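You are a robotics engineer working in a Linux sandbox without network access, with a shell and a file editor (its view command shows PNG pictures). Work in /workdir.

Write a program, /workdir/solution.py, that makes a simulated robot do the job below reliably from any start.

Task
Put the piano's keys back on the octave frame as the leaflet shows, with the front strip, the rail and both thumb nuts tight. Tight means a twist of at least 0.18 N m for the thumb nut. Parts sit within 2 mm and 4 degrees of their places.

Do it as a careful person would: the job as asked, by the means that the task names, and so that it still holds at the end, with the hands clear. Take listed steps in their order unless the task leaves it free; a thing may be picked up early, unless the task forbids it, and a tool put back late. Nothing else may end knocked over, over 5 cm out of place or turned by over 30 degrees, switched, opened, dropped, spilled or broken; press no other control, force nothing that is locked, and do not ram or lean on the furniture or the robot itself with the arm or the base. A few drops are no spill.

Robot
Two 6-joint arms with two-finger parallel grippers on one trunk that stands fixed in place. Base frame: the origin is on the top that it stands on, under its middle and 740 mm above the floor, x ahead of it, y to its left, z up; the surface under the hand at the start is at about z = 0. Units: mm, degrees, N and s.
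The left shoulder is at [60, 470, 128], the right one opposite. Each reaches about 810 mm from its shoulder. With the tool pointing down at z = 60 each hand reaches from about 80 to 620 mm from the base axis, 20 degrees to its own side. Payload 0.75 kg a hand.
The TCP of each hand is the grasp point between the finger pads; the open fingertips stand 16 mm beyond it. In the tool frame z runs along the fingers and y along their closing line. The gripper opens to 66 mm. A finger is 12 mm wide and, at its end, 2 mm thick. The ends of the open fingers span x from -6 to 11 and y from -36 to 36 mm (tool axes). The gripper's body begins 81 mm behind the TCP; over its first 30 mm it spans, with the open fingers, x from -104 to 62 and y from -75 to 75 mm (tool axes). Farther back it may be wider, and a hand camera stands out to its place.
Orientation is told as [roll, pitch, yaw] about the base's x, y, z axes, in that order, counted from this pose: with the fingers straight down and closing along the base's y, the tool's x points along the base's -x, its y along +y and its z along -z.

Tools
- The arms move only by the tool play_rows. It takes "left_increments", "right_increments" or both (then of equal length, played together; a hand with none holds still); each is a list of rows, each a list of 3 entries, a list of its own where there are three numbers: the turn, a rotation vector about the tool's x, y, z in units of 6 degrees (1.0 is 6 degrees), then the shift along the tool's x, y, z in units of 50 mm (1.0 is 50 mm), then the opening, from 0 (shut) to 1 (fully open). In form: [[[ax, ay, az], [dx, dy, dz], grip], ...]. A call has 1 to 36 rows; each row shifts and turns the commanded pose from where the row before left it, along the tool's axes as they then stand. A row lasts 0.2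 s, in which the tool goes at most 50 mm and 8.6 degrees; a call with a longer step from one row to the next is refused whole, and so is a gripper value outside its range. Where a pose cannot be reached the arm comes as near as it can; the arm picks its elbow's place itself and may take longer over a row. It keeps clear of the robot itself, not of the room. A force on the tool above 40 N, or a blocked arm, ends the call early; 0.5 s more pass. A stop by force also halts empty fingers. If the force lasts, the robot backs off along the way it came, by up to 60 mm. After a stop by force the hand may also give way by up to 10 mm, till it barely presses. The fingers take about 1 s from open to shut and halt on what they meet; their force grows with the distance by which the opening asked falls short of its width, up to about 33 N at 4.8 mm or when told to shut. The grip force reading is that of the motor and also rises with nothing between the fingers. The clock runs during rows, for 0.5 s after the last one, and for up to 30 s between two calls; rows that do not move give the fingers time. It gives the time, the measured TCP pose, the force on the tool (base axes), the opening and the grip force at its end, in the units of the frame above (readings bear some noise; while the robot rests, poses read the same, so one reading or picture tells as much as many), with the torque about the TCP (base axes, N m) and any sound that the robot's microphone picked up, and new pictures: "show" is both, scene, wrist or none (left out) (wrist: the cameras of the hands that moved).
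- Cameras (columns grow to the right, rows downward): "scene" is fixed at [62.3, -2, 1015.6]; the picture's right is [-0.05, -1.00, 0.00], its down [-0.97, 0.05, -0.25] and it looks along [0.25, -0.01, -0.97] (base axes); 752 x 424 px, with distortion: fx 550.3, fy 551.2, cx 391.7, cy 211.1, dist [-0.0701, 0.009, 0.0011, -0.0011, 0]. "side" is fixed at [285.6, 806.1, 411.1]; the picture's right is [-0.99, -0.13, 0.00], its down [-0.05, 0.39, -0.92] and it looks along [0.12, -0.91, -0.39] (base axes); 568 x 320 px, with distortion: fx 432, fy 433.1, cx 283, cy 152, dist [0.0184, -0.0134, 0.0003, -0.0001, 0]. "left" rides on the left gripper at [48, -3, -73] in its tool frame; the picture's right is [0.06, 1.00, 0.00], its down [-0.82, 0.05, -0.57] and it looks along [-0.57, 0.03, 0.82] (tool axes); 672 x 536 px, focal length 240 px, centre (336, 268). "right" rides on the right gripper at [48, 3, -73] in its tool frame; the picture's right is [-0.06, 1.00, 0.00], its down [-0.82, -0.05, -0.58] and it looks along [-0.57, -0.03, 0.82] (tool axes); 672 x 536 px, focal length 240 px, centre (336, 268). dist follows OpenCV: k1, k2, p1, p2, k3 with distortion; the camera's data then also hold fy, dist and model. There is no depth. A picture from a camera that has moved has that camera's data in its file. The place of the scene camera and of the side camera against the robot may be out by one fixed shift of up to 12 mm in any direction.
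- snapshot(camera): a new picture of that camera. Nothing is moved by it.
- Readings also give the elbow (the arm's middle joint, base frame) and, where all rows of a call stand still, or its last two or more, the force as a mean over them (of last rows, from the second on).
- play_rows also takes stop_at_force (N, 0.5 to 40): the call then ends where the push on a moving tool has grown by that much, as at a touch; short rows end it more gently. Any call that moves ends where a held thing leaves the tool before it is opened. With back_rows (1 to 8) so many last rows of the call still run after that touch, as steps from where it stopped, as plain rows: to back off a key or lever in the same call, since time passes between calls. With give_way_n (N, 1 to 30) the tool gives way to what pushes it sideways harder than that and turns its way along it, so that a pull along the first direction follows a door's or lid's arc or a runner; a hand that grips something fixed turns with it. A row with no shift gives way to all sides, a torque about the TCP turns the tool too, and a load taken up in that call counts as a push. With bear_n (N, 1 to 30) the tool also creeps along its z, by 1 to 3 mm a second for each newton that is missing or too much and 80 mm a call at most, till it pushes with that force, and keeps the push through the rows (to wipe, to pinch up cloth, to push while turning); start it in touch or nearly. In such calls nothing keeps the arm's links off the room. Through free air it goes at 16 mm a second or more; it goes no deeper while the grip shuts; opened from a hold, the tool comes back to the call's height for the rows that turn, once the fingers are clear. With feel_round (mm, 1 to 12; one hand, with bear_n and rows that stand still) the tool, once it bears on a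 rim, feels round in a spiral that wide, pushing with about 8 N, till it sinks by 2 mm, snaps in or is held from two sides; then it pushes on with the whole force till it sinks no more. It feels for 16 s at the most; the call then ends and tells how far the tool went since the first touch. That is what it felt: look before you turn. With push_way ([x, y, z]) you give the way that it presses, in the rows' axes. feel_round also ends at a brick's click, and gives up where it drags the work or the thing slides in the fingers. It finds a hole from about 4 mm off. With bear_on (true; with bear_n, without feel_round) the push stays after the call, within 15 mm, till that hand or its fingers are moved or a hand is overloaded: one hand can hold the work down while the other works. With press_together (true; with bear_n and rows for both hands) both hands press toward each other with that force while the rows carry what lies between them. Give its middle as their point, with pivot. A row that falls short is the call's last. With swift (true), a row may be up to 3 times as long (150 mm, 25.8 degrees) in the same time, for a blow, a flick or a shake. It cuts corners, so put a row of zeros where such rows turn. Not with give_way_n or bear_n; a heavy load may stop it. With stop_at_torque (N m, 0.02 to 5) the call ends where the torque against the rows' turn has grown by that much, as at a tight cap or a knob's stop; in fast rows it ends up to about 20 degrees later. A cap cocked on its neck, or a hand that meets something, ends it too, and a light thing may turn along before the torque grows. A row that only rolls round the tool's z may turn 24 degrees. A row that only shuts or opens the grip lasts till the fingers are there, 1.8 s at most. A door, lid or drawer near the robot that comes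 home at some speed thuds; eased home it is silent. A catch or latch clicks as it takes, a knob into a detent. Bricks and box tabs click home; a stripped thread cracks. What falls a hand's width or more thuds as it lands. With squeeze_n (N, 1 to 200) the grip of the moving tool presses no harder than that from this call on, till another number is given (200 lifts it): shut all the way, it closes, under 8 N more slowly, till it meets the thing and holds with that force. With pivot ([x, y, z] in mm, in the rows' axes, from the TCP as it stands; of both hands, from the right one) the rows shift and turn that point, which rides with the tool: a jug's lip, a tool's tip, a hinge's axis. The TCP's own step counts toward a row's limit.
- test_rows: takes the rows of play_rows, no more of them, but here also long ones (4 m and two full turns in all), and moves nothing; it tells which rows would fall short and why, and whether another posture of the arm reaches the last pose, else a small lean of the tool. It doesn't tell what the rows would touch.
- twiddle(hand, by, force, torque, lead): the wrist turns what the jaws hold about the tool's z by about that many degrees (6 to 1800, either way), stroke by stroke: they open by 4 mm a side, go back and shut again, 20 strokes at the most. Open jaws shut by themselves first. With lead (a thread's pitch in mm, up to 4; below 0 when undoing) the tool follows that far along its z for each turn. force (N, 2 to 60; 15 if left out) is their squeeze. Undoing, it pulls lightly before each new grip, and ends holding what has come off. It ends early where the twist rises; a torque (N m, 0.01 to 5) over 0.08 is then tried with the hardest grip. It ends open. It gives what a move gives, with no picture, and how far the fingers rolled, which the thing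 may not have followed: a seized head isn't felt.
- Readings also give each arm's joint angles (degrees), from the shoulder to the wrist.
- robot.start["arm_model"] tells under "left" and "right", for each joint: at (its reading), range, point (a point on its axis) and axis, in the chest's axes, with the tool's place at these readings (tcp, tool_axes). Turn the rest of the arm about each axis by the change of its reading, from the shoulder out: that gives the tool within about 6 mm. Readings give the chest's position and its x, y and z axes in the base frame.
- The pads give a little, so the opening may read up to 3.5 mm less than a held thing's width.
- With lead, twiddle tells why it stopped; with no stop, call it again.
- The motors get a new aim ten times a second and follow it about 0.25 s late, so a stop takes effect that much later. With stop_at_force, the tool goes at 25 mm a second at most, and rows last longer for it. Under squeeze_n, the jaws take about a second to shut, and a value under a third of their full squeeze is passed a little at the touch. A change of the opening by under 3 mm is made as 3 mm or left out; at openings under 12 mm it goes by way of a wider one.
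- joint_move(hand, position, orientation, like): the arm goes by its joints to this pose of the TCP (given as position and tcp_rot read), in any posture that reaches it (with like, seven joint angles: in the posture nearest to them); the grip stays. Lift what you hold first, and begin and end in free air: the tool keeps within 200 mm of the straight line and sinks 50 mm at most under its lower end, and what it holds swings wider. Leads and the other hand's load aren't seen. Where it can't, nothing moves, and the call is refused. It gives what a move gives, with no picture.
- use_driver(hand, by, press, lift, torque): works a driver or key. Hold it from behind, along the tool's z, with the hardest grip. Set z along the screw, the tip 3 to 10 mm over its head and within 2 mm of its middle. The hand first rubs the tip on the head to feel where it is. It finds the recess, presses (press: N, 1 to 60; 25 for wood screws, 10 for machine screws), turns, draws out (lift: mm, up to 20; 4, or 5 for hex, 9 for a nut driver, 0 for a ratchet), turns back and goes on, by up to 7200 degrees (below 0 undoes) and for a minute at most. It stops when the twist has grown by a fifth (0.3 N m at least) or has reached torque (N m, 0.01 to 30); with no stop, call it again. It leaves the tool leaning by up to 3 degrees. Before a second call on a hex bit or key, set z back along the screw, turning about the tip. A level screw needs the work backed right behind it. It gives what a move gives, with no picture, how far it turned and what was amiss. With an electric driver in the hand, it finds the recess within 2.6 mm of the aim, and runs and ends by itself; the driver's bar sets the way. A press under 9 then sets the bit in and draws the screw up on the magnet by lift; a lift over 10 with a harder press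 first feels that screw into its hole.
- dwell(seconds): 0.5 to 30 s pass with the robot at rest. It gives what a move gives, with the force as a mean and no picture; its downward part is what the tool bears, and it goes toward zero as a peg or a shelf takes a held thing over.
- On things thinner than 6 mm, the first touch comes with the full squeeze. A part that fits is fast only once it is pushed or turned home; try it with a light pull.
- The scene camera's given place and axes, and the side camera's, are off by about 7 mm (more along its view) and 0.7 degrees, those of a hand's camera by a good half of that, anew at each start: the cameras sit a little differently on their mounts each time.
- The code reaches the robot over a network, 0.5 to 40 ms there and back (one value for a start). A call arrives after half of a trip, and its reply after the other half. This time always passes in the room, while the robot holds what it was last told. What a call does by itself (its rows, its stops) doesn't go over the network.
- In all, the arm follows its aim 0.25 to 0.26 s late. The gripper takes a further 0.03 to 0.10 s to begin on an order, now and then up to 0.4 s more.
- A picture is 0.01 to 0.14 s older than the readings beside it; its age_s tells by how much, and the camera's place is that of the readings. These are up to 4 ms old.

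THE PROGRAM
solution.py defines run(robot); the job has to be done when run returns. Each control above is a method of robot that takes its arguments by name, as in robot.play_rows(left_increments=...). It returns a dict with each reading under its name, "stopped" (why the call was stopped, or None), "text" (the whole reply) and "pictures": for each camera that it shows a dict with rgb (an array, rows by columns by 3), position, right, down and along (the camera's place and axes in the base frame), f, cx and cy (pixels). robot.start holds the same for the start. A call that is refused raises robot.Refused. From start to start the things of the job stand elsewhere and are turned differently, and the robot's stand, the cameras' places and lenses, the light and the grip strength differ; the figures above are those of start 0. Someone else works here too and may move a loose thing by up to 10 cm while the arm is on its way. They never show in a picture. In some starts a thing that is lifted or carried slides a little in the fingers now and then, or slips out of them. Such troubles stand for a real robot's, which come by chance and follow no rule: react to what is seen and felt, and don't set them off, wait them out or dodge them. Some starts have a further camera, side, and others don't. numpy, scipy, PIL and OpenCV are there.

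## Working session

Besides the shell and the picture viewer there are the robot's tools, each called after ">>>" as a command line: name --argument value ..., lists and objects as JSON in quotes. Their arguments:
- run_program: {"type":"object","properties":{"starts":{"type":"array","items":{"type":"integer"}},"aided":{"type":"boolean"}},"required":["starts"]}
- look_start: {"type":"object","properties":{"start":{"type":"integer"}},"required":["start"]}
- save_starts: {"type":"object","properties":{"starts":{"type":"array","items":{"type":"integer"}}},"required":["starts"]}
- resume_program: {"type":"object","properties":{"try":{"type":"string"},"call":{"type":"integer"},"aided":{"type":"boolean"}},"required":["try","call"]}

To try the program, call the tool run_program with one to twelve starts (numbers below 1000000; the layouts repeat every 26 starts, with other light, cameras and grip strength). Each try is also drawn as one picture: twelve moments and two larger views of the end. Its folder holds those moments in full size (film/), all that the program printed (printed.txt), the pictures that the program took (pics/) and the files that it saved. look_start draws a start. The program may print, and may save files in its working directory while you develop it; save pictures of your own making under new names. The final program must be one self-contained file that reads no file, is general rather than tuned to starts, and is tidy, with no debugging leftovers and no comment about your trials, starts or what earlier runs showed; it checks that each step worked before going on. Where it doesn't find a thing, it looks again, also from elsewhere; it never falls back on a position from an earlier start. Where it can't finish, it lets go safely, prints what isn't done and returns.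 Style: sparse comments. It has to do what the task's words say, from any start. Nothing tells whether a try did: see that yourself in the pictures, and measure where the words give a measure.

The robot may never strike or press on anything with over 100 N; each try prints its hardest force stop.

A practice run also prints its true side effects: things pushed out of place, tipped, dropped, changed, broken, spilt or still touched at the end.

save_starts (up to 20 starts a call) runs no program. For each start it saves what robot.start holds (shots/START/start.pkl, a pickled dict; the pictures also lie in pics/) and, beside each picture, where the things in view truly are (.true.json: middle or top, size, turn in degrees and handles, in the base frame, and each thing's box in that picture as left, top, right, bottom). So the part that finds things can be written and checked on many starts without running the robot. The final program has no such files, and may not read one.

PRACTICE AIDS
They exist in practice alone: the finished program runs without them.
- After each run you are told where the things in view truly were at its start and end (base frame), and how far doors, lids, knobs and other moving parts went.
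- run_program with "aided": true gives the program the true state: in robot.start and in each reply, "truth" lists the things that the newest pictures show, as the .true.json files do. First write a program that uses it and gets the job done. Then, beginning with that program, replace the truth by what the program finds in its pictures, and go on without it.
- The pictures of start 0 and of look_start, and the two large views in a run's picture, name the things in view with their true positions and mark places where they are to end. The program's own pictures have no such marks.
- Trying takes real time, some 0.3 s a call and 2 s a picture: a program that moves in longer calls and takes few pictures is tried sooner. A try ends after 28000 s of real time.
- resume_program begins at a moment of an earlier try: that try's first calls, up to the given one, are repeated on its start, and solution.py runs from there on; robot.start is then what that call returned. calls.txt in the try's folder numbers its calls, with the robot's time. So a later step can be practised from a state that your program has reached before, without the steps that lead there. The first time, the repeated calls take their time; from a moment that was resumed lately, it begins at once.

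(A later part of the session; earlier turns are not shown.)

>>> run_program --starts '[700,703,705,708,710,712,715,717,719,721,724,727]'

```text
start 700: the program ran to its end; ended at 1092 s after 702 calls; force stops 0; side effects: none; picture: runs/040_start700/film.png
truly, at the start (base frame, mm): octave frame middle [289.0, -1.0, 48.0], turned -92.0 degrees; red-dot key middle [319.0, 313.0, 22.0], turned -92.0 degrees; black piano key middle [298.0, -259.0, 28.0], turned -92.0 degrees; orange-dot key middle [301.0, -161.0, 22.0], turned -92.0 degrees; black piano key middle [296.0, -301.0, 28.0], turned -92.0 degrees; yellow-dot key middle [315.0, 213.0, 22.0], turned -92.0 degrees; green-dot key middle [299.0, -211.0, 22.0], turned -92.0 degrees; black piano key middle [295.0, -343.0, 28.0], turned -92.0 degrees; blue-dot key middle [321.0, 363.0, 22.0], turned -92.0 degrees; black piano key middle [418.0, -250.0, 28.0], turned -2.0 degrees; purple-dot key middle [313.0, 163.0, 22.0], turned -92.0 degrees; black piano key middle [459.0, -252.0, 28.0], turned -2.0 degrees; pink-dot key middle [317.0, 263.0, 22.0], turned -92.0 degrees; front strip middle [467.0, 257.0, 25.0], turned -92.0 degrees; key rail middle [457.0, -7.0, 19.0], turned -92.0 degrees; thumb nut middle [194.0, 303.0, 21.0], turned -92.0 degrees
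truly, at the end (base frame, mm): octave frame middle [285.0, -3.0, 48.0], turned -93.0 degrees; red-dot key middle [297.0, 67.0, 46.0], turned -93.0 degrees; black piano key middle [322.0, 56.0, 52.0], turned -93.0 degrees; orange-dot key middle [295.0, 44.0, 46.0], turned -93.0 degrees; black piano key middle [317.0, -39.0, 52.0], turned -93.0 degrees; yellow-dot key middle [294.0, 20.0, 46.0], turned -93.0 degrees; green-dot key middle [293.0, -3.0, 46.0], turned -93.0 degrees; black piano key middle [315.0, -66.0, 52.0], turned -93.0 degrees; blue-dot key middle [291.0, -27.0, 46.0], turned -93.0 degrees; black piano key middle [321.0, 28.0, 52.0], turned -93.0 degrees; purple-dot key middle [290.0, -50.0, 46.0], turned -93.0 degrees; black piano key middle [318.0, -13.0, 52.0], turned -93.0 degrees; pink-dot key middle [289.0, -73.0, 46.0], turned -93.0 degrees; front strip middle [182.0, 4.0, 39.0], turned -93.0 degrees; key rail middle [351.0, -7.0, 64.0], turned -94.0 degrees; thumb nut middle [345.0, -110.0, 80.0], turned 66.0 degrees

start 703: the program ran to its end; ended at 1150 s after 747 calls; force stops 0; side effects: none; picture: runs/040_start703/film.png
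truly, at the start (base frame, mm): octave frame middle [302.0, -30.0, 48.0], turned -93.0 degrees; red-dot key middle [338.0, 284.0, 22.0], turned -93.0 degrees; black piano key middle [307.0, -288.0, 28.0], turned -93.0 degrees; orange-dot key middle [311.0, -190.0, 22.0], turned -93.0 degrees; black piano key middle [304.0, -330.0, 28.0], turned -93.0 degrees; yellow-dot key middle [332.0, 184.0, 22.0], turned -93.0 degrees; green-dot key middle [309.0, -240.0, 22.0], turned -93.0 degrees; black piano key middle [302.0, -372.0, 28.0], turned -93.0 degrees; blue-dot key middle [341.0, 334.0, 22.0], turned -93.0 degrees; black piano key middle [426.0, -281.0, 28.0], turned -3.0 degrees; purple-dot key middle [330.0, 134.0, 22.0], turned -93.0 degrees; black piano key middle [468.0, -283.0, 28.0], turned -3.0 degrees; pink-dot key middle [335.0, 234.0, 22.0], turned -93.0 degrees; front strip middle [485.0, 226.0, 25.0], turned -93.0 degrees; key rail middle [470.0, -39.0, 19.0], turned -93.0 degrees; thumb nut middle [212.0, 276.0, 21.0], turned -93.0 degrees
truly, at the end (base frame, mm): octave frame middle [291.0, -36.0, 48.0], turned -98.0 degrees; red-dot key middle [308.0, 33.0, 46.0], turned -98.0 degrees; black piano key middle [333.0, 20.0, 52.0], turned -97.0 degrees; orange-dot key middle [305.0, 10.0, 46.0], turned -97.0 degrees; black piano key middle [319.0, -75.0, 52.0], turned -98.0 degrees; yellow-dot key middle [302.0, -13.0, 46.0], turned -98.0 degrees; green-dot key middle [299.0, -37.0, 46.0], turned -98.0 degrees; black piano key middle [316.0, -102.0, 52.0], turned -98.0 degrees; blue-dot key middle [296.0, -60.0, 46.0], turned -98.0 degrees; black piano key middle [329.0, -8.0, 52.0], turned -98.0 degrees; purple-dot key middle [293.0, -83.0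, 46.0], turned -98.0 degrees; black piano key middle [324.0, -49.0, 52.0], turned -98.0 degrees; pink-dot key middle [290.0, -107.0, 46.0], turned -98.0 degrees; front strip middle [189.0, -22.0, 39.0], turned -98.0 degrees; key rail middle [356.0, -45.0, 64.0], turned -98.0 degrees; thumb nut middle [342.0, -148.0, 80.0], turned -35.0 degrees

start 705: the program ran to its end; ended at 257 s after 112 calls; force stops 0; side effects: none; picture: runs/040_start705/film.png
truly, at the start (base frame, mm): octave frame middle [311.0, 25.0, 48.0], turned -91.0 degrees; red-dot key middle [334.0, 340.0, 22.0], turned -91.0 degrees; black piano key middle [326.0, -233.0, 28.0], turned -91.0 degrees; orange-dot key middle [326.0, -135.0, 22.0], turned -91.0 degrees; black piano key middle [325.0, -275.0, 28.0], turned -91.0 degrees; yellow-dot key middle [332.0, 240.0, 22.0], turned -91.0 degrees; green-dot key middle [325.0, -185.0, 22.0], turned -91.0 degrees; black piano key middle [324.0, -317.0, 28.0], turned -91.0 degrees; blue-dot key middle [335.0, 390.0, 22.0], turned -91.0 degrees; black piano key middle [445.0, -221.0, 28.0], turned -1.0 degrees; purple-dot key middle [332.0, 190.0, 22.0], turned -91.0 degrees; black piano key middle [487.0, -222.0, 28.0], turned -1.0 degrees; pink-dot key middle [333.0, 290.0, 22.0], turned -91.0 degrees; front strip middle [483.0, 287.0, 25.0], turned -91.0 degrees; key rail middle [479.0, 22.0, 19.0], turned -91.0 degrees; thumb nut middle [198.0, 339.0, 21.0], turned -131.0 degrees
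truly, at the end (base frame, mm): octave frame middle [311.0, 25.0, 48.0], turned -91.0 degrees; red-dot key middle [320.0, 95.0, 46.0], turned -91.0 degrees; black piano key middle [326.0, -233.0, 28.0], turned -91.0 degrees; orange-dot key middle [75.0, -5.0, 10.0], turned -6.0 degrees; black piano key middle [325.0, -275.0, 28.0], turned -91.0 degrees; yellow-dot key middle [332.0, 240.0, 22.0], turned -91.0 degrees; green-dot key middle [325.0, -185.0, 22.0], turned -91.0 degrees; black piano key middle [324.0, -317.0, 28.0], turned -91.0 degrees; blue-dot key middle [335.0, 390.0, 22.0], turned -91.0 degrees; black piano key middle [445.0, -221.0, 28.0], turned -1.0 degrees; purple-dot key middle [332.0, 190.0, 22.0], turned -91.0 degrees; black piano key middle [487.0, -222.0, 28.0], turned -1.0 degrees; pink-dot key middle [333.0, 290.0, 22.0], turned -91.0 degrees; front strip middle [483.0, 287.0, 25.0], turned -91.0 degrees; key rail middle [479.0, 22.0, 19.0], turned -91.0 degrees; thumb nut middle [198.0, 339.0, 21.0], turned -131.0 degrees
Stopped at the key D: the right arm stopped: out of reach. Not in place: key D, key E, key F, key G, key A, key B, key C#, key D#, key F#, key G#, key A#, front strip, rail, left thumb nut, right thumb nut

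start 708: the program ran to its end; ended at 1115 s after 708 calls; force stops 0; side effects: none; picture: runs/040_start708/film.png
truly, at the start (base frame, mm): octave frame middle [289.0, -13.0, 48.0], turned -95.0 degrees; red-dot key middle [334.0, 299.0, 22.0], turned -95.0 degrees; black piano key middle [287.0, -272.0, 28.0], turned -95.0 degrees; orange-dot key middle [294.0, -174.0, 22.0], turned -95.0 degrees; black piano key middle [283.0, -314.0, 28.0], turned -95.0 degrees; yellow-dot key middle [325.0, 200.0, 22.0], turned -95.0 degrees; green-dot key middle [290.0, -224.0, 22.0], turned -95.0 degrees; black piano key middle [280.0, -355.0, 28.0], turned -95.0 degrees; blue-dot key middle [338.0, 349.0, 22.0], turned -95.0 degrees; black piano key middle [407.0, -268.0, 28.0], turned -5.0 degrees; purple-dot key middle [321.0, 150.0, 22.0], turned -95.0 degrees; black piano key middle [449.0, -271.0, 28.0], turned -5.0 degrees; pink-dot key middle [329.0, 250.0, 22.0], turned -95.0 degrees; front strip middle [479.0, 237.0, 25.0], turned -95.0 degrees; key rail middle [457.0, -27.0, 19.0], turned -95.0 degrees; thumb nut middle [208.0, 295.0, 21.0], turned -95.0 degrees
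truly, at the end (base frame, mm): octave frame middle [294.0, -14.0, 48.0], turned -97.0 degrees; red-dot key middle [310.0, 55.0, 46.0], turned -97.0 degrees; black piano key middle [335.0, 43.0, 52.0], turned -97.0 degrees; orange-dot key middle [307.0, 32.0, 46.0], turned -97.0 degrees; black piano key middle [323.0, -52.0, 52.0], turned -97.0 degrees; yellow-dot key middle [305.0, 9.0, 46.0], turned -97.0 degrees; green-dot key middle [302.0, -14.0, 46.0], turned -97.0 degrees; black piano key middle [320.0, -79.0, 52.0], turned -97.0 degrees; blue-dot key middle [300.0, -38.0, 46.0], turned -97.0 degrees; black piano key middle [332.0, 15.0, 52.0], turned -97.0 degrees; purple-dot key middle [297.0, -61.0, 46.0], turned -97.0 degrees; black piano key middle [327.0, -26.0, 52.0], turned -97.0 degrees; pink-dot key middle [293.0, -84.0, 46.0], turned -97.0 degrees; front strip middle [192.0, -1.0, 39.0], turned -97.0 degrees; key rail middle [360.0, -22.0, 64.0], turned -97.0 degrees; thumb nut middle [347.0, -125.0, 80.0], turned -96.0 degrees

start 710: the program ran to its end; ended at 1119 s after 725 calls; force stops 0; side effects: none; picture: runs/040_start710/film.png
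truly, at the start (base frame, mm): octave frame middle [300.0, -32.0, 48.0], turned -92.0 degrees; red-dot key middle [342.0, 278.0, 22.0], turned -87.0 degrees; black piano key middle [310.0, -291.0, 28.0], turned -92.0 degrees; orange-dot key middle [312.0, -193.0, 22.0], turned -92.0 degrees; black piano key middle [308.0, -333.0, 28.0], turned -92.0 degrees; yellow-dot key middle [326.0, 182.0, 22.0], turned -92.0 degrees; green-dot key middle [311.0, -243.0, 22.0], turned -92.0 degrees; black piano key middle [307.0, -375.0, 28.0], turned -92.0 degrees; blue-dot key middle [331.0, 332.0, 22.0], turned -92.0 degrees; black piano key middle [429.0, -281.0, 28.0], turned -2.0 degrees; purple-dot key middle [324.0, 132.0, 22.0], turned -92.0 degrees; black piano key middle [471.0, -282.0, 28.0], turned -2.0 degrees; pink-dot key middle [328.0, 232.0, 22.0], turned -92.0 degrees; front strip middle [478.0, 227.0, 25.0], turned -92.0 degrees; key rail middle [468.0, -38.0, 19.0], turned -92.0 degrees; thumb nut middle [204.0, 272.0, 21.0], turned -92.0 degrees
truly, at the end (base frame, mm): octave frame middle [287.0, -38.0, 48.0], turned -96.0 degrees; red-dot key middle [303.0, 31.0, 46.0], turned -96.0 degrees; black piano key middle [327.0, 18.0, 52.0], turned -96.0 degrees; orange-dot key middle [300.0, 7.0, 46.0], turned -96.0 degrees; black piano key middle [317.0, -77.0, 52.0], turned -96.0 degrees; yellow-dot key middle [297.0, -16.0, 46.0], turned -96.0 degrees; green-dot key middle [295.0, -40.0, 46.0], turned -96.0 degrees; black piano key middle [314.0, -104.0, 52.0], turned -96.0 degrees; blue-dot key middle [293.0, -63.0, 46.0], turned -96.0 degrees; black piano key middle [324.0, -9.0, 52.0], turned -96.0 degrees; purple-dot key middle [290.0, -85.0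, 46.0], turned -96.0 degrees; black piano key middle [319.0, -50.0, 52.0], turned -96.0 degrees; pink-dot key middle [288.0, -109.0, 46.0], turned -96.0 degrees; front strip middle [184.0, -27.0, 39.0], turned -96.0 degrees; key rail middle [352.0, -46.0, 64.0], turned -96.0 degrees; thumb nut middle [341.0, -149.0, 80.0], turned -7.0 degrees

start 712: the program ran to its end; ended at 1217 s after 750 calls; force stops 0; side effects: none; picture: runs/040_start712/film.png
truly, at the start (base frame, mm): octave frame middle [294.0, 91.0, 48.0], turned -93.0 degrees; red-dot key middle [331.0, 404.0, 22.0], turned -93.0 degrees; black piano key middle [297.0, -168.0, 28.0], turned -93.0 degrees; orange-dot key middle [302.0, -70.0, 22.0], turned -93.0 degrees; black piano key middle [294.0, -210.0, 28.0], turned -93.0 degrees; yellow-dot key middle [324.0, 305.0, 22.0], turned -93.0 degrees; green-dot key middle [299.0, -120.0, 22.0], turned -93.0 degrees; black piano key middle [292.0, -252.0, 28.0], turned -93.0 degrees; blue-dot key middle [334.0, 454.0, 22.0], turned -93.0 degrees; black piano key middle [417.0, -161.0, 28.0], turned -3.0 degrees; purple-dot key middle [321.0, 255.0, 22.0], turned -93.0 degrees; black piano key middle [459.0, -163.0, 28.0], turned -3.0 degrees; pink-dot key middle [327.0, 354.0, 22.0], turned -93.0 degrees; front strip middle [477.0, 345.0, 25.0], turned -93.0 degrees; key rail middle [461.0, 81.0, 19.0], turned -93.0 degrees; thumb nut middle [205.0, 397.0, 21.0], turned -93.0 degrees
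truly, at the end (base frame, mm): octave frame middle [288.0, 97.0, 48.0], turned -91.0 degrees; red-dot key middle [298.0, 167.0, 46.0], turned -91.0 degrees; black piano key middle [323.0, 158.0, 52.0], turned -91.0 degrees; orange-dot key middle [297.0, 143.0, 46.0], turned -91.0 degrees; black piano key middle [321.0, 61.0, 52.0], turned -91.0 degrees; yellow-dot key middle [297.0, 121.0, 46.0], turned -91.0 degrees; green-dot key middle [297.0, 97.0, 46.0], turned -91.0 degrees; black piano key middle [321.0, 34.0, 52.0], turned -91.0 degrees; blue-dot key middle [296.0, 73.0, 46.0], turned -91.0 degrees; black piano key middle [323.0, 129.0, 52.0], turned -91.0 degrees; purple-dot key middle [295.0, 50.0, 46.0], turned -91.0 degrees; black piano key middle [322.0, 88.0, 52.0], turned -91.0 degrees; pink-dot key middle [295.0, 26.0, 46.0], turned -91.0 degrees; front strip middle [185.0, 99.0, 39.0], turned -91.0 degrees; key rail middle [353.0, 96.0, 64.0], turned -91.0 degrees; thumb nut middle [352.0, -8.0, 80.0], turned -25.0 degrees

start 715: the program ran to its end; ended at 1157 s after 765 calls; force stops 0; side effects: none; picture: runs/040_start715/film.png
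truly, at the start (base frame, mm): octave frame middle [266.0, 24.0, 48.0], turned -96.0 degrees; red-dot key middle [316.0, 336.0, 22.0], turned -96.0 degrees; black piano key middle [259.0, -235.0, 28.0], turned -96.0 degrees; orange-dot key middle [268.0, -137.0, 22.0], turned -96.0 degrees; black piano key middle [255.0, -276.0, 28.0], turned -96.0 degrees; yellow-dot key middle [306.0, 236.0, 22.0], turned -96.0 degrees; green-dot key middle [263.0, -187.0, 22.0], turned -96.0 degrees; black piano key middle [251.0, -318.0, 28.0], turned -96.0 degrees; blue-dot key middle [321.0, 385.0, 22.0], turned -96.0 degrees; black piano key middle [379.0, -233.0, 28.0], turned -6.0 degrees; purple-dot key middle [301.0, 186.0, 22.0], turned -96.0 degrees; black piano key middle [421.0, -237.0, 28.0], turned -6.0 degrees; pink-dot key middle [311.0, 286.0, 22.0], turned -96.0 degrees; front strip middle [460.0, 271.0, 25.0], turned -96.0 degrees; key rail middle [433.0, 7.0, 19.0], turned -96.0 degrees; thumb nut middle [190.0, 333.0, 21.0], turned -96.0 degrees
truly, at the end (base frame, mm): octave frame middle [262.0, 23.0, 48.0], turned -97.0 degrees; red-dot key middle [278.0, 91.0, 46.0], turned -97.0 degrees; black piano key middle [303.0, 79.0, 52.0], turned -97.0 degrees; orange-dot key middle [275.0, 68.0, 46.0], turned -97.0 degrees; black piano key middle [292.0, -17.0, 52.0], turned -97.0 degrees; yellow-dot key middle [273.0, 45.0, 46.0], turned -97.0 degrees; green-dot key middle [270.0, 22.0, 46.0], turned -97.0 degrees; black piano key middle [288.0, -43.0, 52.0], turned -97.0 degrees; blue-dot key middle [267.0, -1.0, 46.0], turned -97.0 degrees; black piano key middle [299.0, 51.0, 52.0], turned -97.0 degrees; purple-dot key middle [264.0, -25.0, 46.0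], turned -97.0 degrees; black piano key middle [295.0, 11.0, 52.0], turned -97.0 degrees; pink-dot key middle [261.0, -48.0, 46.0], turned -97.0 degrees; front strip middle [159.0, 35.0, 39.0], turned -97.0 degrees; key rail middle [328.0, 14.0, 64.0], turned -97.0 degrees; thumb nut middle [315.0, -88.0, 80.0], turned 55.0 degrees

start 717: the program ran to its end; ended at 1138 s after 752 calls; force stops 0; side effects: none; picture: runs/040_start717/film.png
truly, at the start (base frame, mm): octave frame middle [300.0, 20.0, 48.0], turned -89.0 degrees; red-dot key middle [312.0, 336.0, 22.0], turned -89.0 degrees; black piano key middle [324.0, -237.0, 28.0], turned -89.0 degrees; orange-dot key middle [321.0, -139.0, 22.0], turned -89.0 degrees; black piano key middle [324.0, -279.0, 28.0], turned -89.0 degrees; yellow-dot key middle [314.0, 236.0, 22.0], turned -89.0 degrees; green-dot key middle [322.0, -189.0, 22.0], turned -89.0 degrees; black piano key middle [325.0, -321.0, 28.0], turned -89.0 degrees; blue-dot key middle [311.0, 386.0, 22.0], turned -89.0 degrees; black piano key middle [442.0, -221.0, 28.0], turned 1.0 degrees; purple-dot key middle [315.0, 186.0, 22.0], turned -89.0 degrees; black piano key middle [484.0, -220.0, 28.0], turned 1.0 degrees; pink-dot key middle [313.0, 286.0, 22.0], turned -89.0 degrees; front strip middle [463.0, 288.0, 25.0], turned -89.0 degrees; key rail middle [468.0, 24.0, 19.0], turned -89.0 degrees; thumb nut middle [177.0, 324.0, 21.0], turned 68.0 degrees
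truly, at the end (base frame, mm): octave frame middle [299.0, 21.0, 48.0], turned -88.0 degrees; red-dot key middle [305.0, 92.0, 46.0], turned -89.0 degrees; black piano key middle [331.0, 83.0, 52.0], turned -88.0 degrees; orange-dot key middle [305.0, 68.0, 46.0], turned -88.0 degrees; black piano key middle [333.0, -13.0, 52.0], turned -88.0 degrees; yellow-dot key middle [306.0, 45.0, 46.0], turned -88.0 degrees; green-dot key middle [307.0, 21.0, 46.0], turned -89.0 degrees; black piano key middle [334.0, -40.0, 52.0], turned -89.0 degrees; blue-dot key middle [308.0, -2.0, 46.0], turned -88.0 degrees; black piano key middle [332.0, 55.0, 52.0], turned -89.0 degrees; purple-dot key middle [308.0, -26.0, 46.0], turned -88.0 degrees; black piano key middle [333.0, 14.0, 52.0], turned -88.0 degrees; pink-dot key middle [309.0, -49.0, 46.0], turned -88.0 degrees; front strip middle [196.0, 18.0, 39.0], turned -88.0 degrees; key rail middle [365.0, 23.0, 64.0], turned -88.0 degrees; thumb nut middle [368.0, -81.0, 80.0], turned -131.0 degrees

start 719: the program ran to its end; ended at 1169 s after 729 calls; force stops 0; side effects: none; picture: runs/040_start719/film.png
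truly, at the start (base frame, mm): octave frame middle [287.0, -19.0, 48.0], turned -89.0 degrees; red-dot key middle [300.0, 296.0, 22.0], turned -89.0 degrees; black piano key middle [311.0, -277.0, 28.0], turned -89.0 degrees; orange-dot key middle [308.0, -179.0, 22.0], turned -89.0 degrees; black piano key middle [311.0, -319.0, 28.0], turned -89.0 degrees; yellow-dot key middle [302.0, 196.0, 22.0], turned -89.0 degrees; green-dot key middle [309.0, -229.0, 22.0], turned -89.0 degrees; black piano key middle [312.0, -361.0, 28.0], turned -89.0 degrees; blue-dot key middle [300.0, 346.0, 22.0], turned -89.0 degrees; black piano key middle [429.0, -261.0, 28.0], turned 1.0 degrees; purple-dot key middle [303.0, 146.0, 22.0], turned -89.0 degrees; black piano key middle [471.0, -260.0, 28.0], turned 1.0 degrees; pink-dot key middle [301.0, 246.0, 22.0], turned -89.0 degrees; front strip middle [468.0, 247.0, 25.0], turned 92.0 degrees; key rail middle [455.0, -16.0, 19.0], turned -89.0 degrees; thumb nut middle [176.0, 279.0, 21.0], turned -89.0 degrees
truly, at the end (base frame, mm): octave frame middle [289.0, -17.0, 48.0], turned -88.0 degrees; red-dot key middle [294.0, 53.0, 46.0], turned -88.0 degrees; black piano key middle [321.0, 45.0, 52.0], turned -89.0 degrees; orange-dot key middle [295.0, 30.0, 46.0], turned -88.0 degrees; black piano key middle [324.0, -51.0, 52.0], turned -88.0 degrees; yellow-dot key middle [296.0, 7.0, 46.0], turned -88.0 degrees; green-dot key middle [297.0, -17.0, 46.0], turned -88.0 degrees; black piano key middle [325.0, -78.0, 52.0], turned -88.0 degrees; blue-dot key middle [297.0, -41.0, 46.0], turned -88.0 degrees; black piano key middle [322.0, 17.0, 52.0], turned -88.0 degrees; purple-dot key middle [299.0, -63.0, 46.0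], turned -88.0 degrees; black piano key middle [323.0, -25.0, 52.0], turned -88.0 degrees; pink-dot key middle [299.0, -87.0, 46.0], turned -88.0 degrees; front strip middle [186.0, -21.0, 39.0], turned 92.0 degrees; key rail middle [354.0, -14.0, 64.0], turned -88.0 degrees; thumb nut middle [359.0, -119.0, 80.0], turned -177.0 degrees

start 721: the program ran to its end; ended at 1189 s after 730 calls; force stops 0; side effects: none; picture: runs/040_start721/film.png
truly, at the start (base frame, mm): octave frame middle [293.0, 87.0, 48.0], turned -93.0 degrees; red-dot key middle [329.0, 401.0, 22.0], turned -93.0 degrees; black piano key middle [297.0, -171.0, 28.0], turned -93.0 degrees; orange-dot key middle [302.0, -74.0, 22.0], turned -93.0 degrees; black piano key middle [294.0, -213.0, 28.0], turned -93.0 degrees; yellow-dot key middle [324.0, 301.0, 22.0], turned -93.0 degrees; green-dot key middle [299.0, -123.0, 22.0], turned -93.0 degrees; black piano key middle [292.0, -255.0, 28.0], turned -93.0 degrees; blue-dot key middle [332.0, 451.0, 22.0], turned -93.0 degrees; black piano key middle [416.0, -164.0, 28.0], turned -3.0 degrees; purple-dot key middle [321.0, 251.0, 22.0], turned -93.0 degrees; black piano key middle [458.0, -167.0, 28.0], turned -3.0 degrees; pink-dot key middle [327.0, 351.0, 22.0], turned -93.0 degrees; front strip middle [476.0, 342.0, 25.0], turned -93.0 degrees; key rail middle [461.0, 77.0, 19.0], turned -93.0 degrees; thumb nut middle [204.0, 393.0, 21.0], turned -93.0 degrees
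truly, at the end (base frame, mm): octave frame middle [277.0, 76.0, 48.0], turned -101.0 degrees; red-dot key middle [298.0, 144.0, 46.0], turned -101.0 degrees; black piano key middle [322.0, 130.0, 52.0], turned -101.0 degrees; orange-dot key middle [293.0, 121.0, 46.0], turned -101.0 degrees; black piano key middle [304.0, 35.0, 52.0], turned -100.0 degrees; yellow-dot key middle [289.0, 98.0, 46.0], turned -101.0 degrees; green-dot key middle [285.0, 74.0, 46.0], turned -100.0 degrees; black piano key middle [299.0, 9.0, 52.0], turned -101.0 degrees; blue-dot key middle [281.0, 51.0, 46.0], turned -101.0 degrees; black piano key middle [317.0, 102.0, 52.0], turned -101.0 degrees; purple-dot key middle [277.0, 28.0, 46.0], turned -100.0 degrees; black piano key middle [309.0, 62.0, 52.0], turned -100.0 degrees; pink-dot key middle [272.0, 5.0, 46.0], turned -100.0 degrees; front strip middle [176.0, 95.0, 39.0], turned -101.0 degrees; key rail middle [342.0, 64.0, 64.0], turned -101.0 degrees; thumb nut middle [323.0, -39.0, 80.0], turned 123.0 degrees

start 724: the program ran to its end; ended at 1104 s after 735 calls; force stops 0; side effects: none; picture: runs/040_start724/film.png
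truly, at the start (base frame, mm): octave frame middle [293.0, -4.0, 48.0], turned -88.0 degrees; red-dot key middle [300.0, 312.0, 22.0], turned -88.0 degrees; black piano key middle [321.0, -261.0, 28.0], turned -88.0 degrees; orange-dot key middle [316.0, -163.0, 22.0], turned -88.0 degrees; black piano key middle [322.0, -303.0, 28.0], turned -88.0 degrees; yellow-dot key middle [303.0, 212.0, 22.0], turned -88.0 degrees; green-dot key middle [318.0, -213.0, 22.0], turned -88.0 degrees; black piano key middle [324.0, -345.0, 28.0], turned -88.0 degrees; blue-dot key middle [298.0, 362.0, 22.0], turned -88.0 degrees; black piano key middle [439.0, -243.0, 28.0], turned 2.0 degrees; purple-dot key middle [305.0, 162.0, 22.0], turned -88.0 degrees; black piano key middle [481.0, -241.0, 28.0], turned 2.0 degrees; pink-dot key middle [301.0, 262.0, 22.0], turned -88.0 degrees; front strip middle [451.0, 267.0, 25.0], turned -88.0 degrees; key rail middle [461.0, 2.0, 19.0], turned -88.0 degrees; thumb nut middle [175.0, 292.0, 21.0], turned -88.0 degrees
truly, at the end (base frame, mm): octave frame middle [294.0, -3.0, 48.0], turned -88.0 degrees; red-dot key middle [299.0, 68.0, 46.0], turned -87.0 degrees; black piano key middle [325.0, 60.0, 52.0], turned -87.0 degrees; orange-dot key middle [300.0, 45.0, 46.0], turned -87.0 degrees; black piano key middle [329.0, -37.0, 52.0], turned -87.0 degrees; yellow-dot key middle [300.0, 22.0, 46.0], turned -88.0 degrees; green-dot key middle [302.0, -3.0, 46.0], turned -88.0 degrees; black piano key middle [330.0, -63.0, 52.0], turned -87.0 degrees; blue-dot key middle [303.0, -26.0, 46.0], turned -88.0 degrees; black piano key middle [326.0, 31.0, 52.0], turned -87.0 degrees; purple-dot key middle [304.0, -49.0, 46.0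], turned -87.0 degrees; black piano key middle [328.0, -10.0, 52.0], turned -88.0 degrees; pink-dot key middle [305.0, -73.0, 46.0], turned -87.0 degrees; front strip middle [191.0, -7.0, 39.0], turned -88.0 degrees; key rail middle [360.0, 0.0, 64.0], turned -87.0 degrees; thumb nut middle [364.0, -104.0, 80.0], turned 13.0 degrees

start 727: the program ran to its end; ended at 1170 s after 744 calls; force stops 0; side effects: none; picture: runs/040_start727/film.png
truly, at the start (base frame, mm): octave frame middle [292.0, 12.0, 48.0], turned -92.0 degrees; red-dot key middle [322.0, 326.0, 22.0], turned -92.0 degrees; black piano key middle [301.0, -247.0, 28.0], turned -92.0 degrees; orange-dot key middle [304.0, -149.0, 22.0], turned -92.0 degrees; black piano key middle [299.0, -289.0, 28.0], turned -92.0 degrees; yellow-dot key middle [318.0, 226.0, 22.0], turned -92.0 degrees; green-dot key middle [302.0, -199.0, 22.0], turned -92.0 degrees; black piano key middle [298.0, -331.0, 28.0], turned -92.0 degrees; blue-dot key middle [324.0, 376.0, 22.0], turned -92.0 degrees; black piano key middle [420.0, -238.0, 28.0], turned -2.0 degrees; purple-dot key middle [316.0, 176.0, 22.0], turned -92.0 degrees; black piano key middle [462.0, -239.0, 28.0], turned -2.0 degrees; pink-dot key middle [320.0, 276.0, 22.0], turned -92.0 degrees; front strip middle [470.0, 270.0, 25.0], turned -92.0 degrees; key rail middle [460.0, 5.0, 19.0], turned -92.0 degrees; thumb nut middle [197.0, 316.0, 21.0], turned -92.0 degrees
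truly, at the end (base frame, mm): octave frame middle [290.0, 13.0, 48.0], turned -92.0 degrees; red-dot key middle [301.0, 83.0, 46.0], turned -92.0 degrees; black piano key middle [326.0, 73.0, 52.0], turned -92.0 degrees; orange-dot key middle [300.0, 59.0, 46.0], turned -92.0 degrees; black piano key middle [324.0, -23.0, 52.0], turned -92.0 degrees; yellow-dot key middle [299.0, 36.0, 46.0], turned -92.0 degrees; green-dot key middle [298.0, 13.0, 46.0], turned -92.0 degrees; black piano key middle [323.0, -50.0, 52.0], turned -92.0 degrees; blue-dot key middle [298.0, -11.0, 46.0], turned -92.0 degrees; black piano key middle [325.0, 45.0, 52.0], turned -92.0 degrees; purple-dot key middle [297.0, -34.0, 46.0], turned -92.0 degrees; black piano key middle [325.0, 4.0, 52.0], turned -92.0 degrees; pink-dot key middle [297.0, -57.0, 46.0], turned -92.0 degrees; front strip middle [188.0, 16.0, 39.0], turned -92.0 degrees; key rail middle [356.0, 12.0, 64.0], turned -92.0 degrees; thumb nut middle [353.0, -93.0, 80.0], turned 55.0 degrees
```

View /workdir/runs/040_start705/film.png

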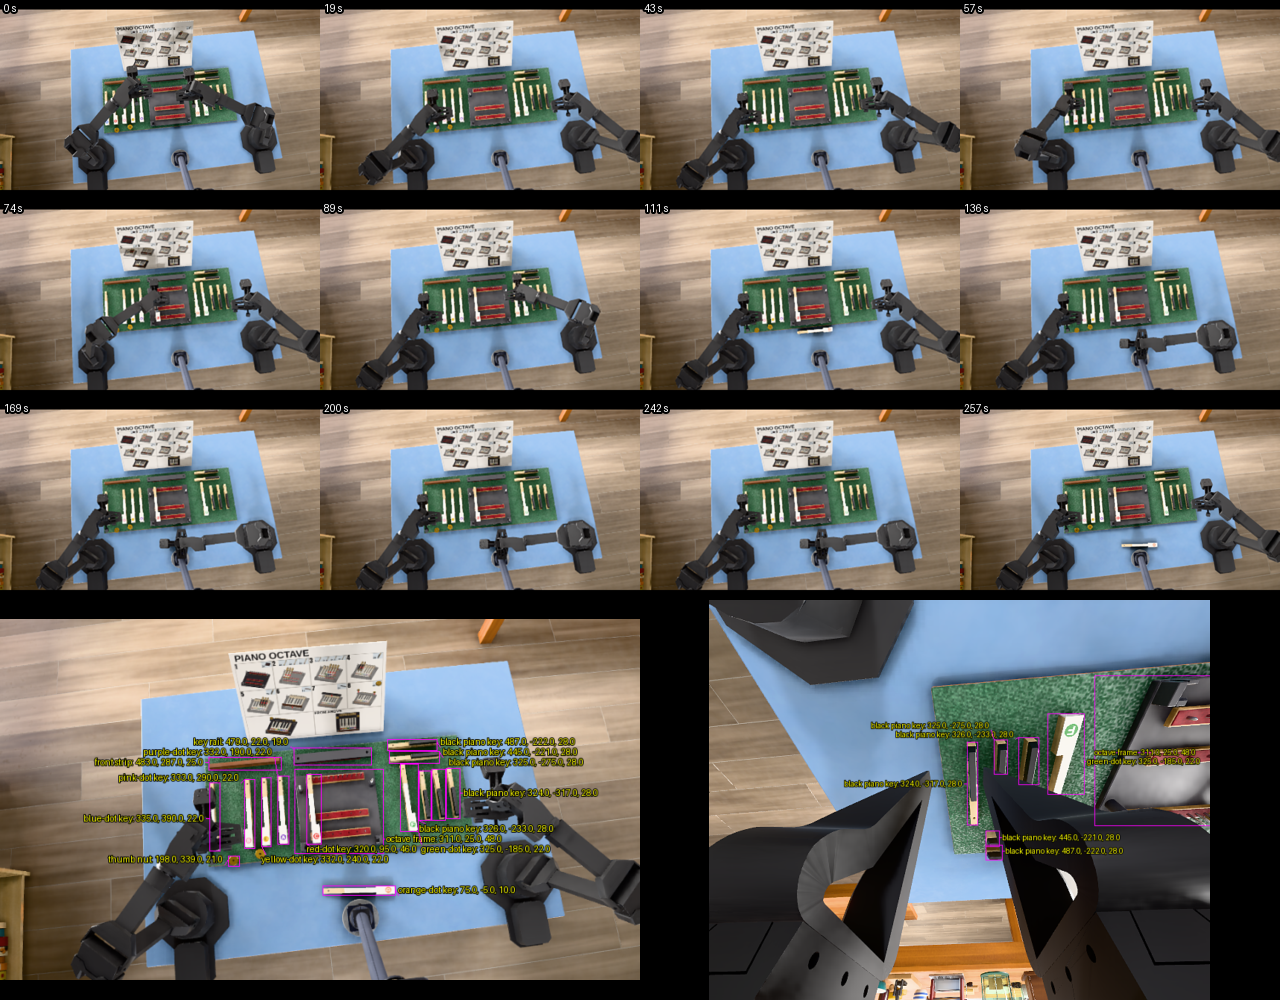

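```bash
cd /workdir; cp final.py tmp/final_040.py; sed -n 40,112p runs/040_start705/calls.txt | cut -c1-160 | awk '{printf "%s | ", $0} NR%4==0{print ""}'; ls runs/040_start705 runs/040_start705/pics | tail -40 | tr '\n' ' '
```

```text
40 72.5 s snapshot | 41 73.9 s play_rows | 42 73.9 s snapshot | 43 75.3 s play_rows | 
44 76.5 s play_rows | 45 78.8 s play_rows | 46 78.8 s snapshot | 47 83.2 s play_rows | 
48 86.3 s play_rows | 49 86.3 s snapshot | 50 88.7 s play_rows | 51 88.7 s snapshot | 
52 91.2 s play_rows | 53 91.2 s snapshot | 54 92.8 s play_rows | 55 98.9 s play_rows | 
56 98.9 s snapshot | 57 101.3 s play_rows | 58 101.3 s snapshot | 59 103.3 s play_rows | 
60 104.4 s play_rows | 61 106.7 s play_rows | 62 111.5 s play_rows | 63 116.6 s play_rows | 
64 116.6 s snapshot | 65 124.1 s play_rows | 66 124.1 s snapshot | 67 130.6 s play_rows | 
68 135.8 s play_rows | 69 135.8 s snapshot | 70 137.0 s play_rows | 71 142.2 s play_rows | 
72 147.2 s play_rows | 73 154.9 s play_rows | 74 160.1 s play_rows | 75 160.1 s snapshot | 
76 161.3 s play_rows | 77 167.8 s play_rows | 78 167.8 s snapshot | 79 169.0 s play_rows | 
80 176.0 s play_rows | 81 176.0 s snapshot | 82 177.5 s play_rows | 83 184.1 s play_rows | 
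84 184.2 s snapshot | 85 185.5 s play_rows | 86 192.0 s play_rows | 87 192.1 s snapshot | 
88 193.5 s play_rows | 89 200.3 s play_rows | 90 200.3 s snapshot | 91 201.6 s play_rows | 
92 208.0 s play_rows | 93 208.0 s snapshot | 94 210.1 s play_rows | 95 210.1 s snapshot | 
96 211.1 s play_rows | 97 218.1 s play_rows | 98 218.1 s snapshot | 99 219.4 s play_rows | 
100 226.2 s play_rows | 101 226.2 s snapshot | 102 227.6 s play_rows | 103 234.2 s play_rows | 
104 234.2 s snapshot | 105 235.6 s play_rows | 106 241.9 s play_rows | 107 242.0 s snapshot | 
108 243.4 s play_rows | 109 249.7 s play_rows | 110 249.7 s snapshot | 111 251.2 s play_rows | 
112 256.6 s play_rows | 063_right.json 063_right.png 065_right.json 065_right.png 069_right.json 069_right.png 071_right.json 071_right.png 079_left.json 079_left.png 082_left.json 082_left.png 086_right.json 086_right.png 094_right.json 094_right.png 097_right.json 097_right.png 101_right.json 101_right.png 105_right.json 105_right.png 108_right.json 108_right.png 112_right.json 112_right.png 115_right.json 115_right.png 117_right.json 117_right.png 121_right.json 121_right.png 125_right.json 125_right.png 128_right.json 128_right.png 132_right.json 132_right.png 135_right.json 135_right.png 
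```

```bash
cd /workdir; ls; wc -l src/*.py final.py; diff final.py solution.py && echo same; ls tries 2>/dev/null | tail -20
```

```text
__pycache__
build.sh
dev
ex.py
final.py
kin.py
piano.py
pics
runs
shots
solution.py
src
start0
tmp
   265 src/a_geometry.py
   197 src/b_arm.py
   194 src/c_view.py
   175 src/d_scene.py
   294 src/e_search.py
   175 src/f_plan.py
   474 src/g_job.py
  1763 final.py
  3537 total
same
```

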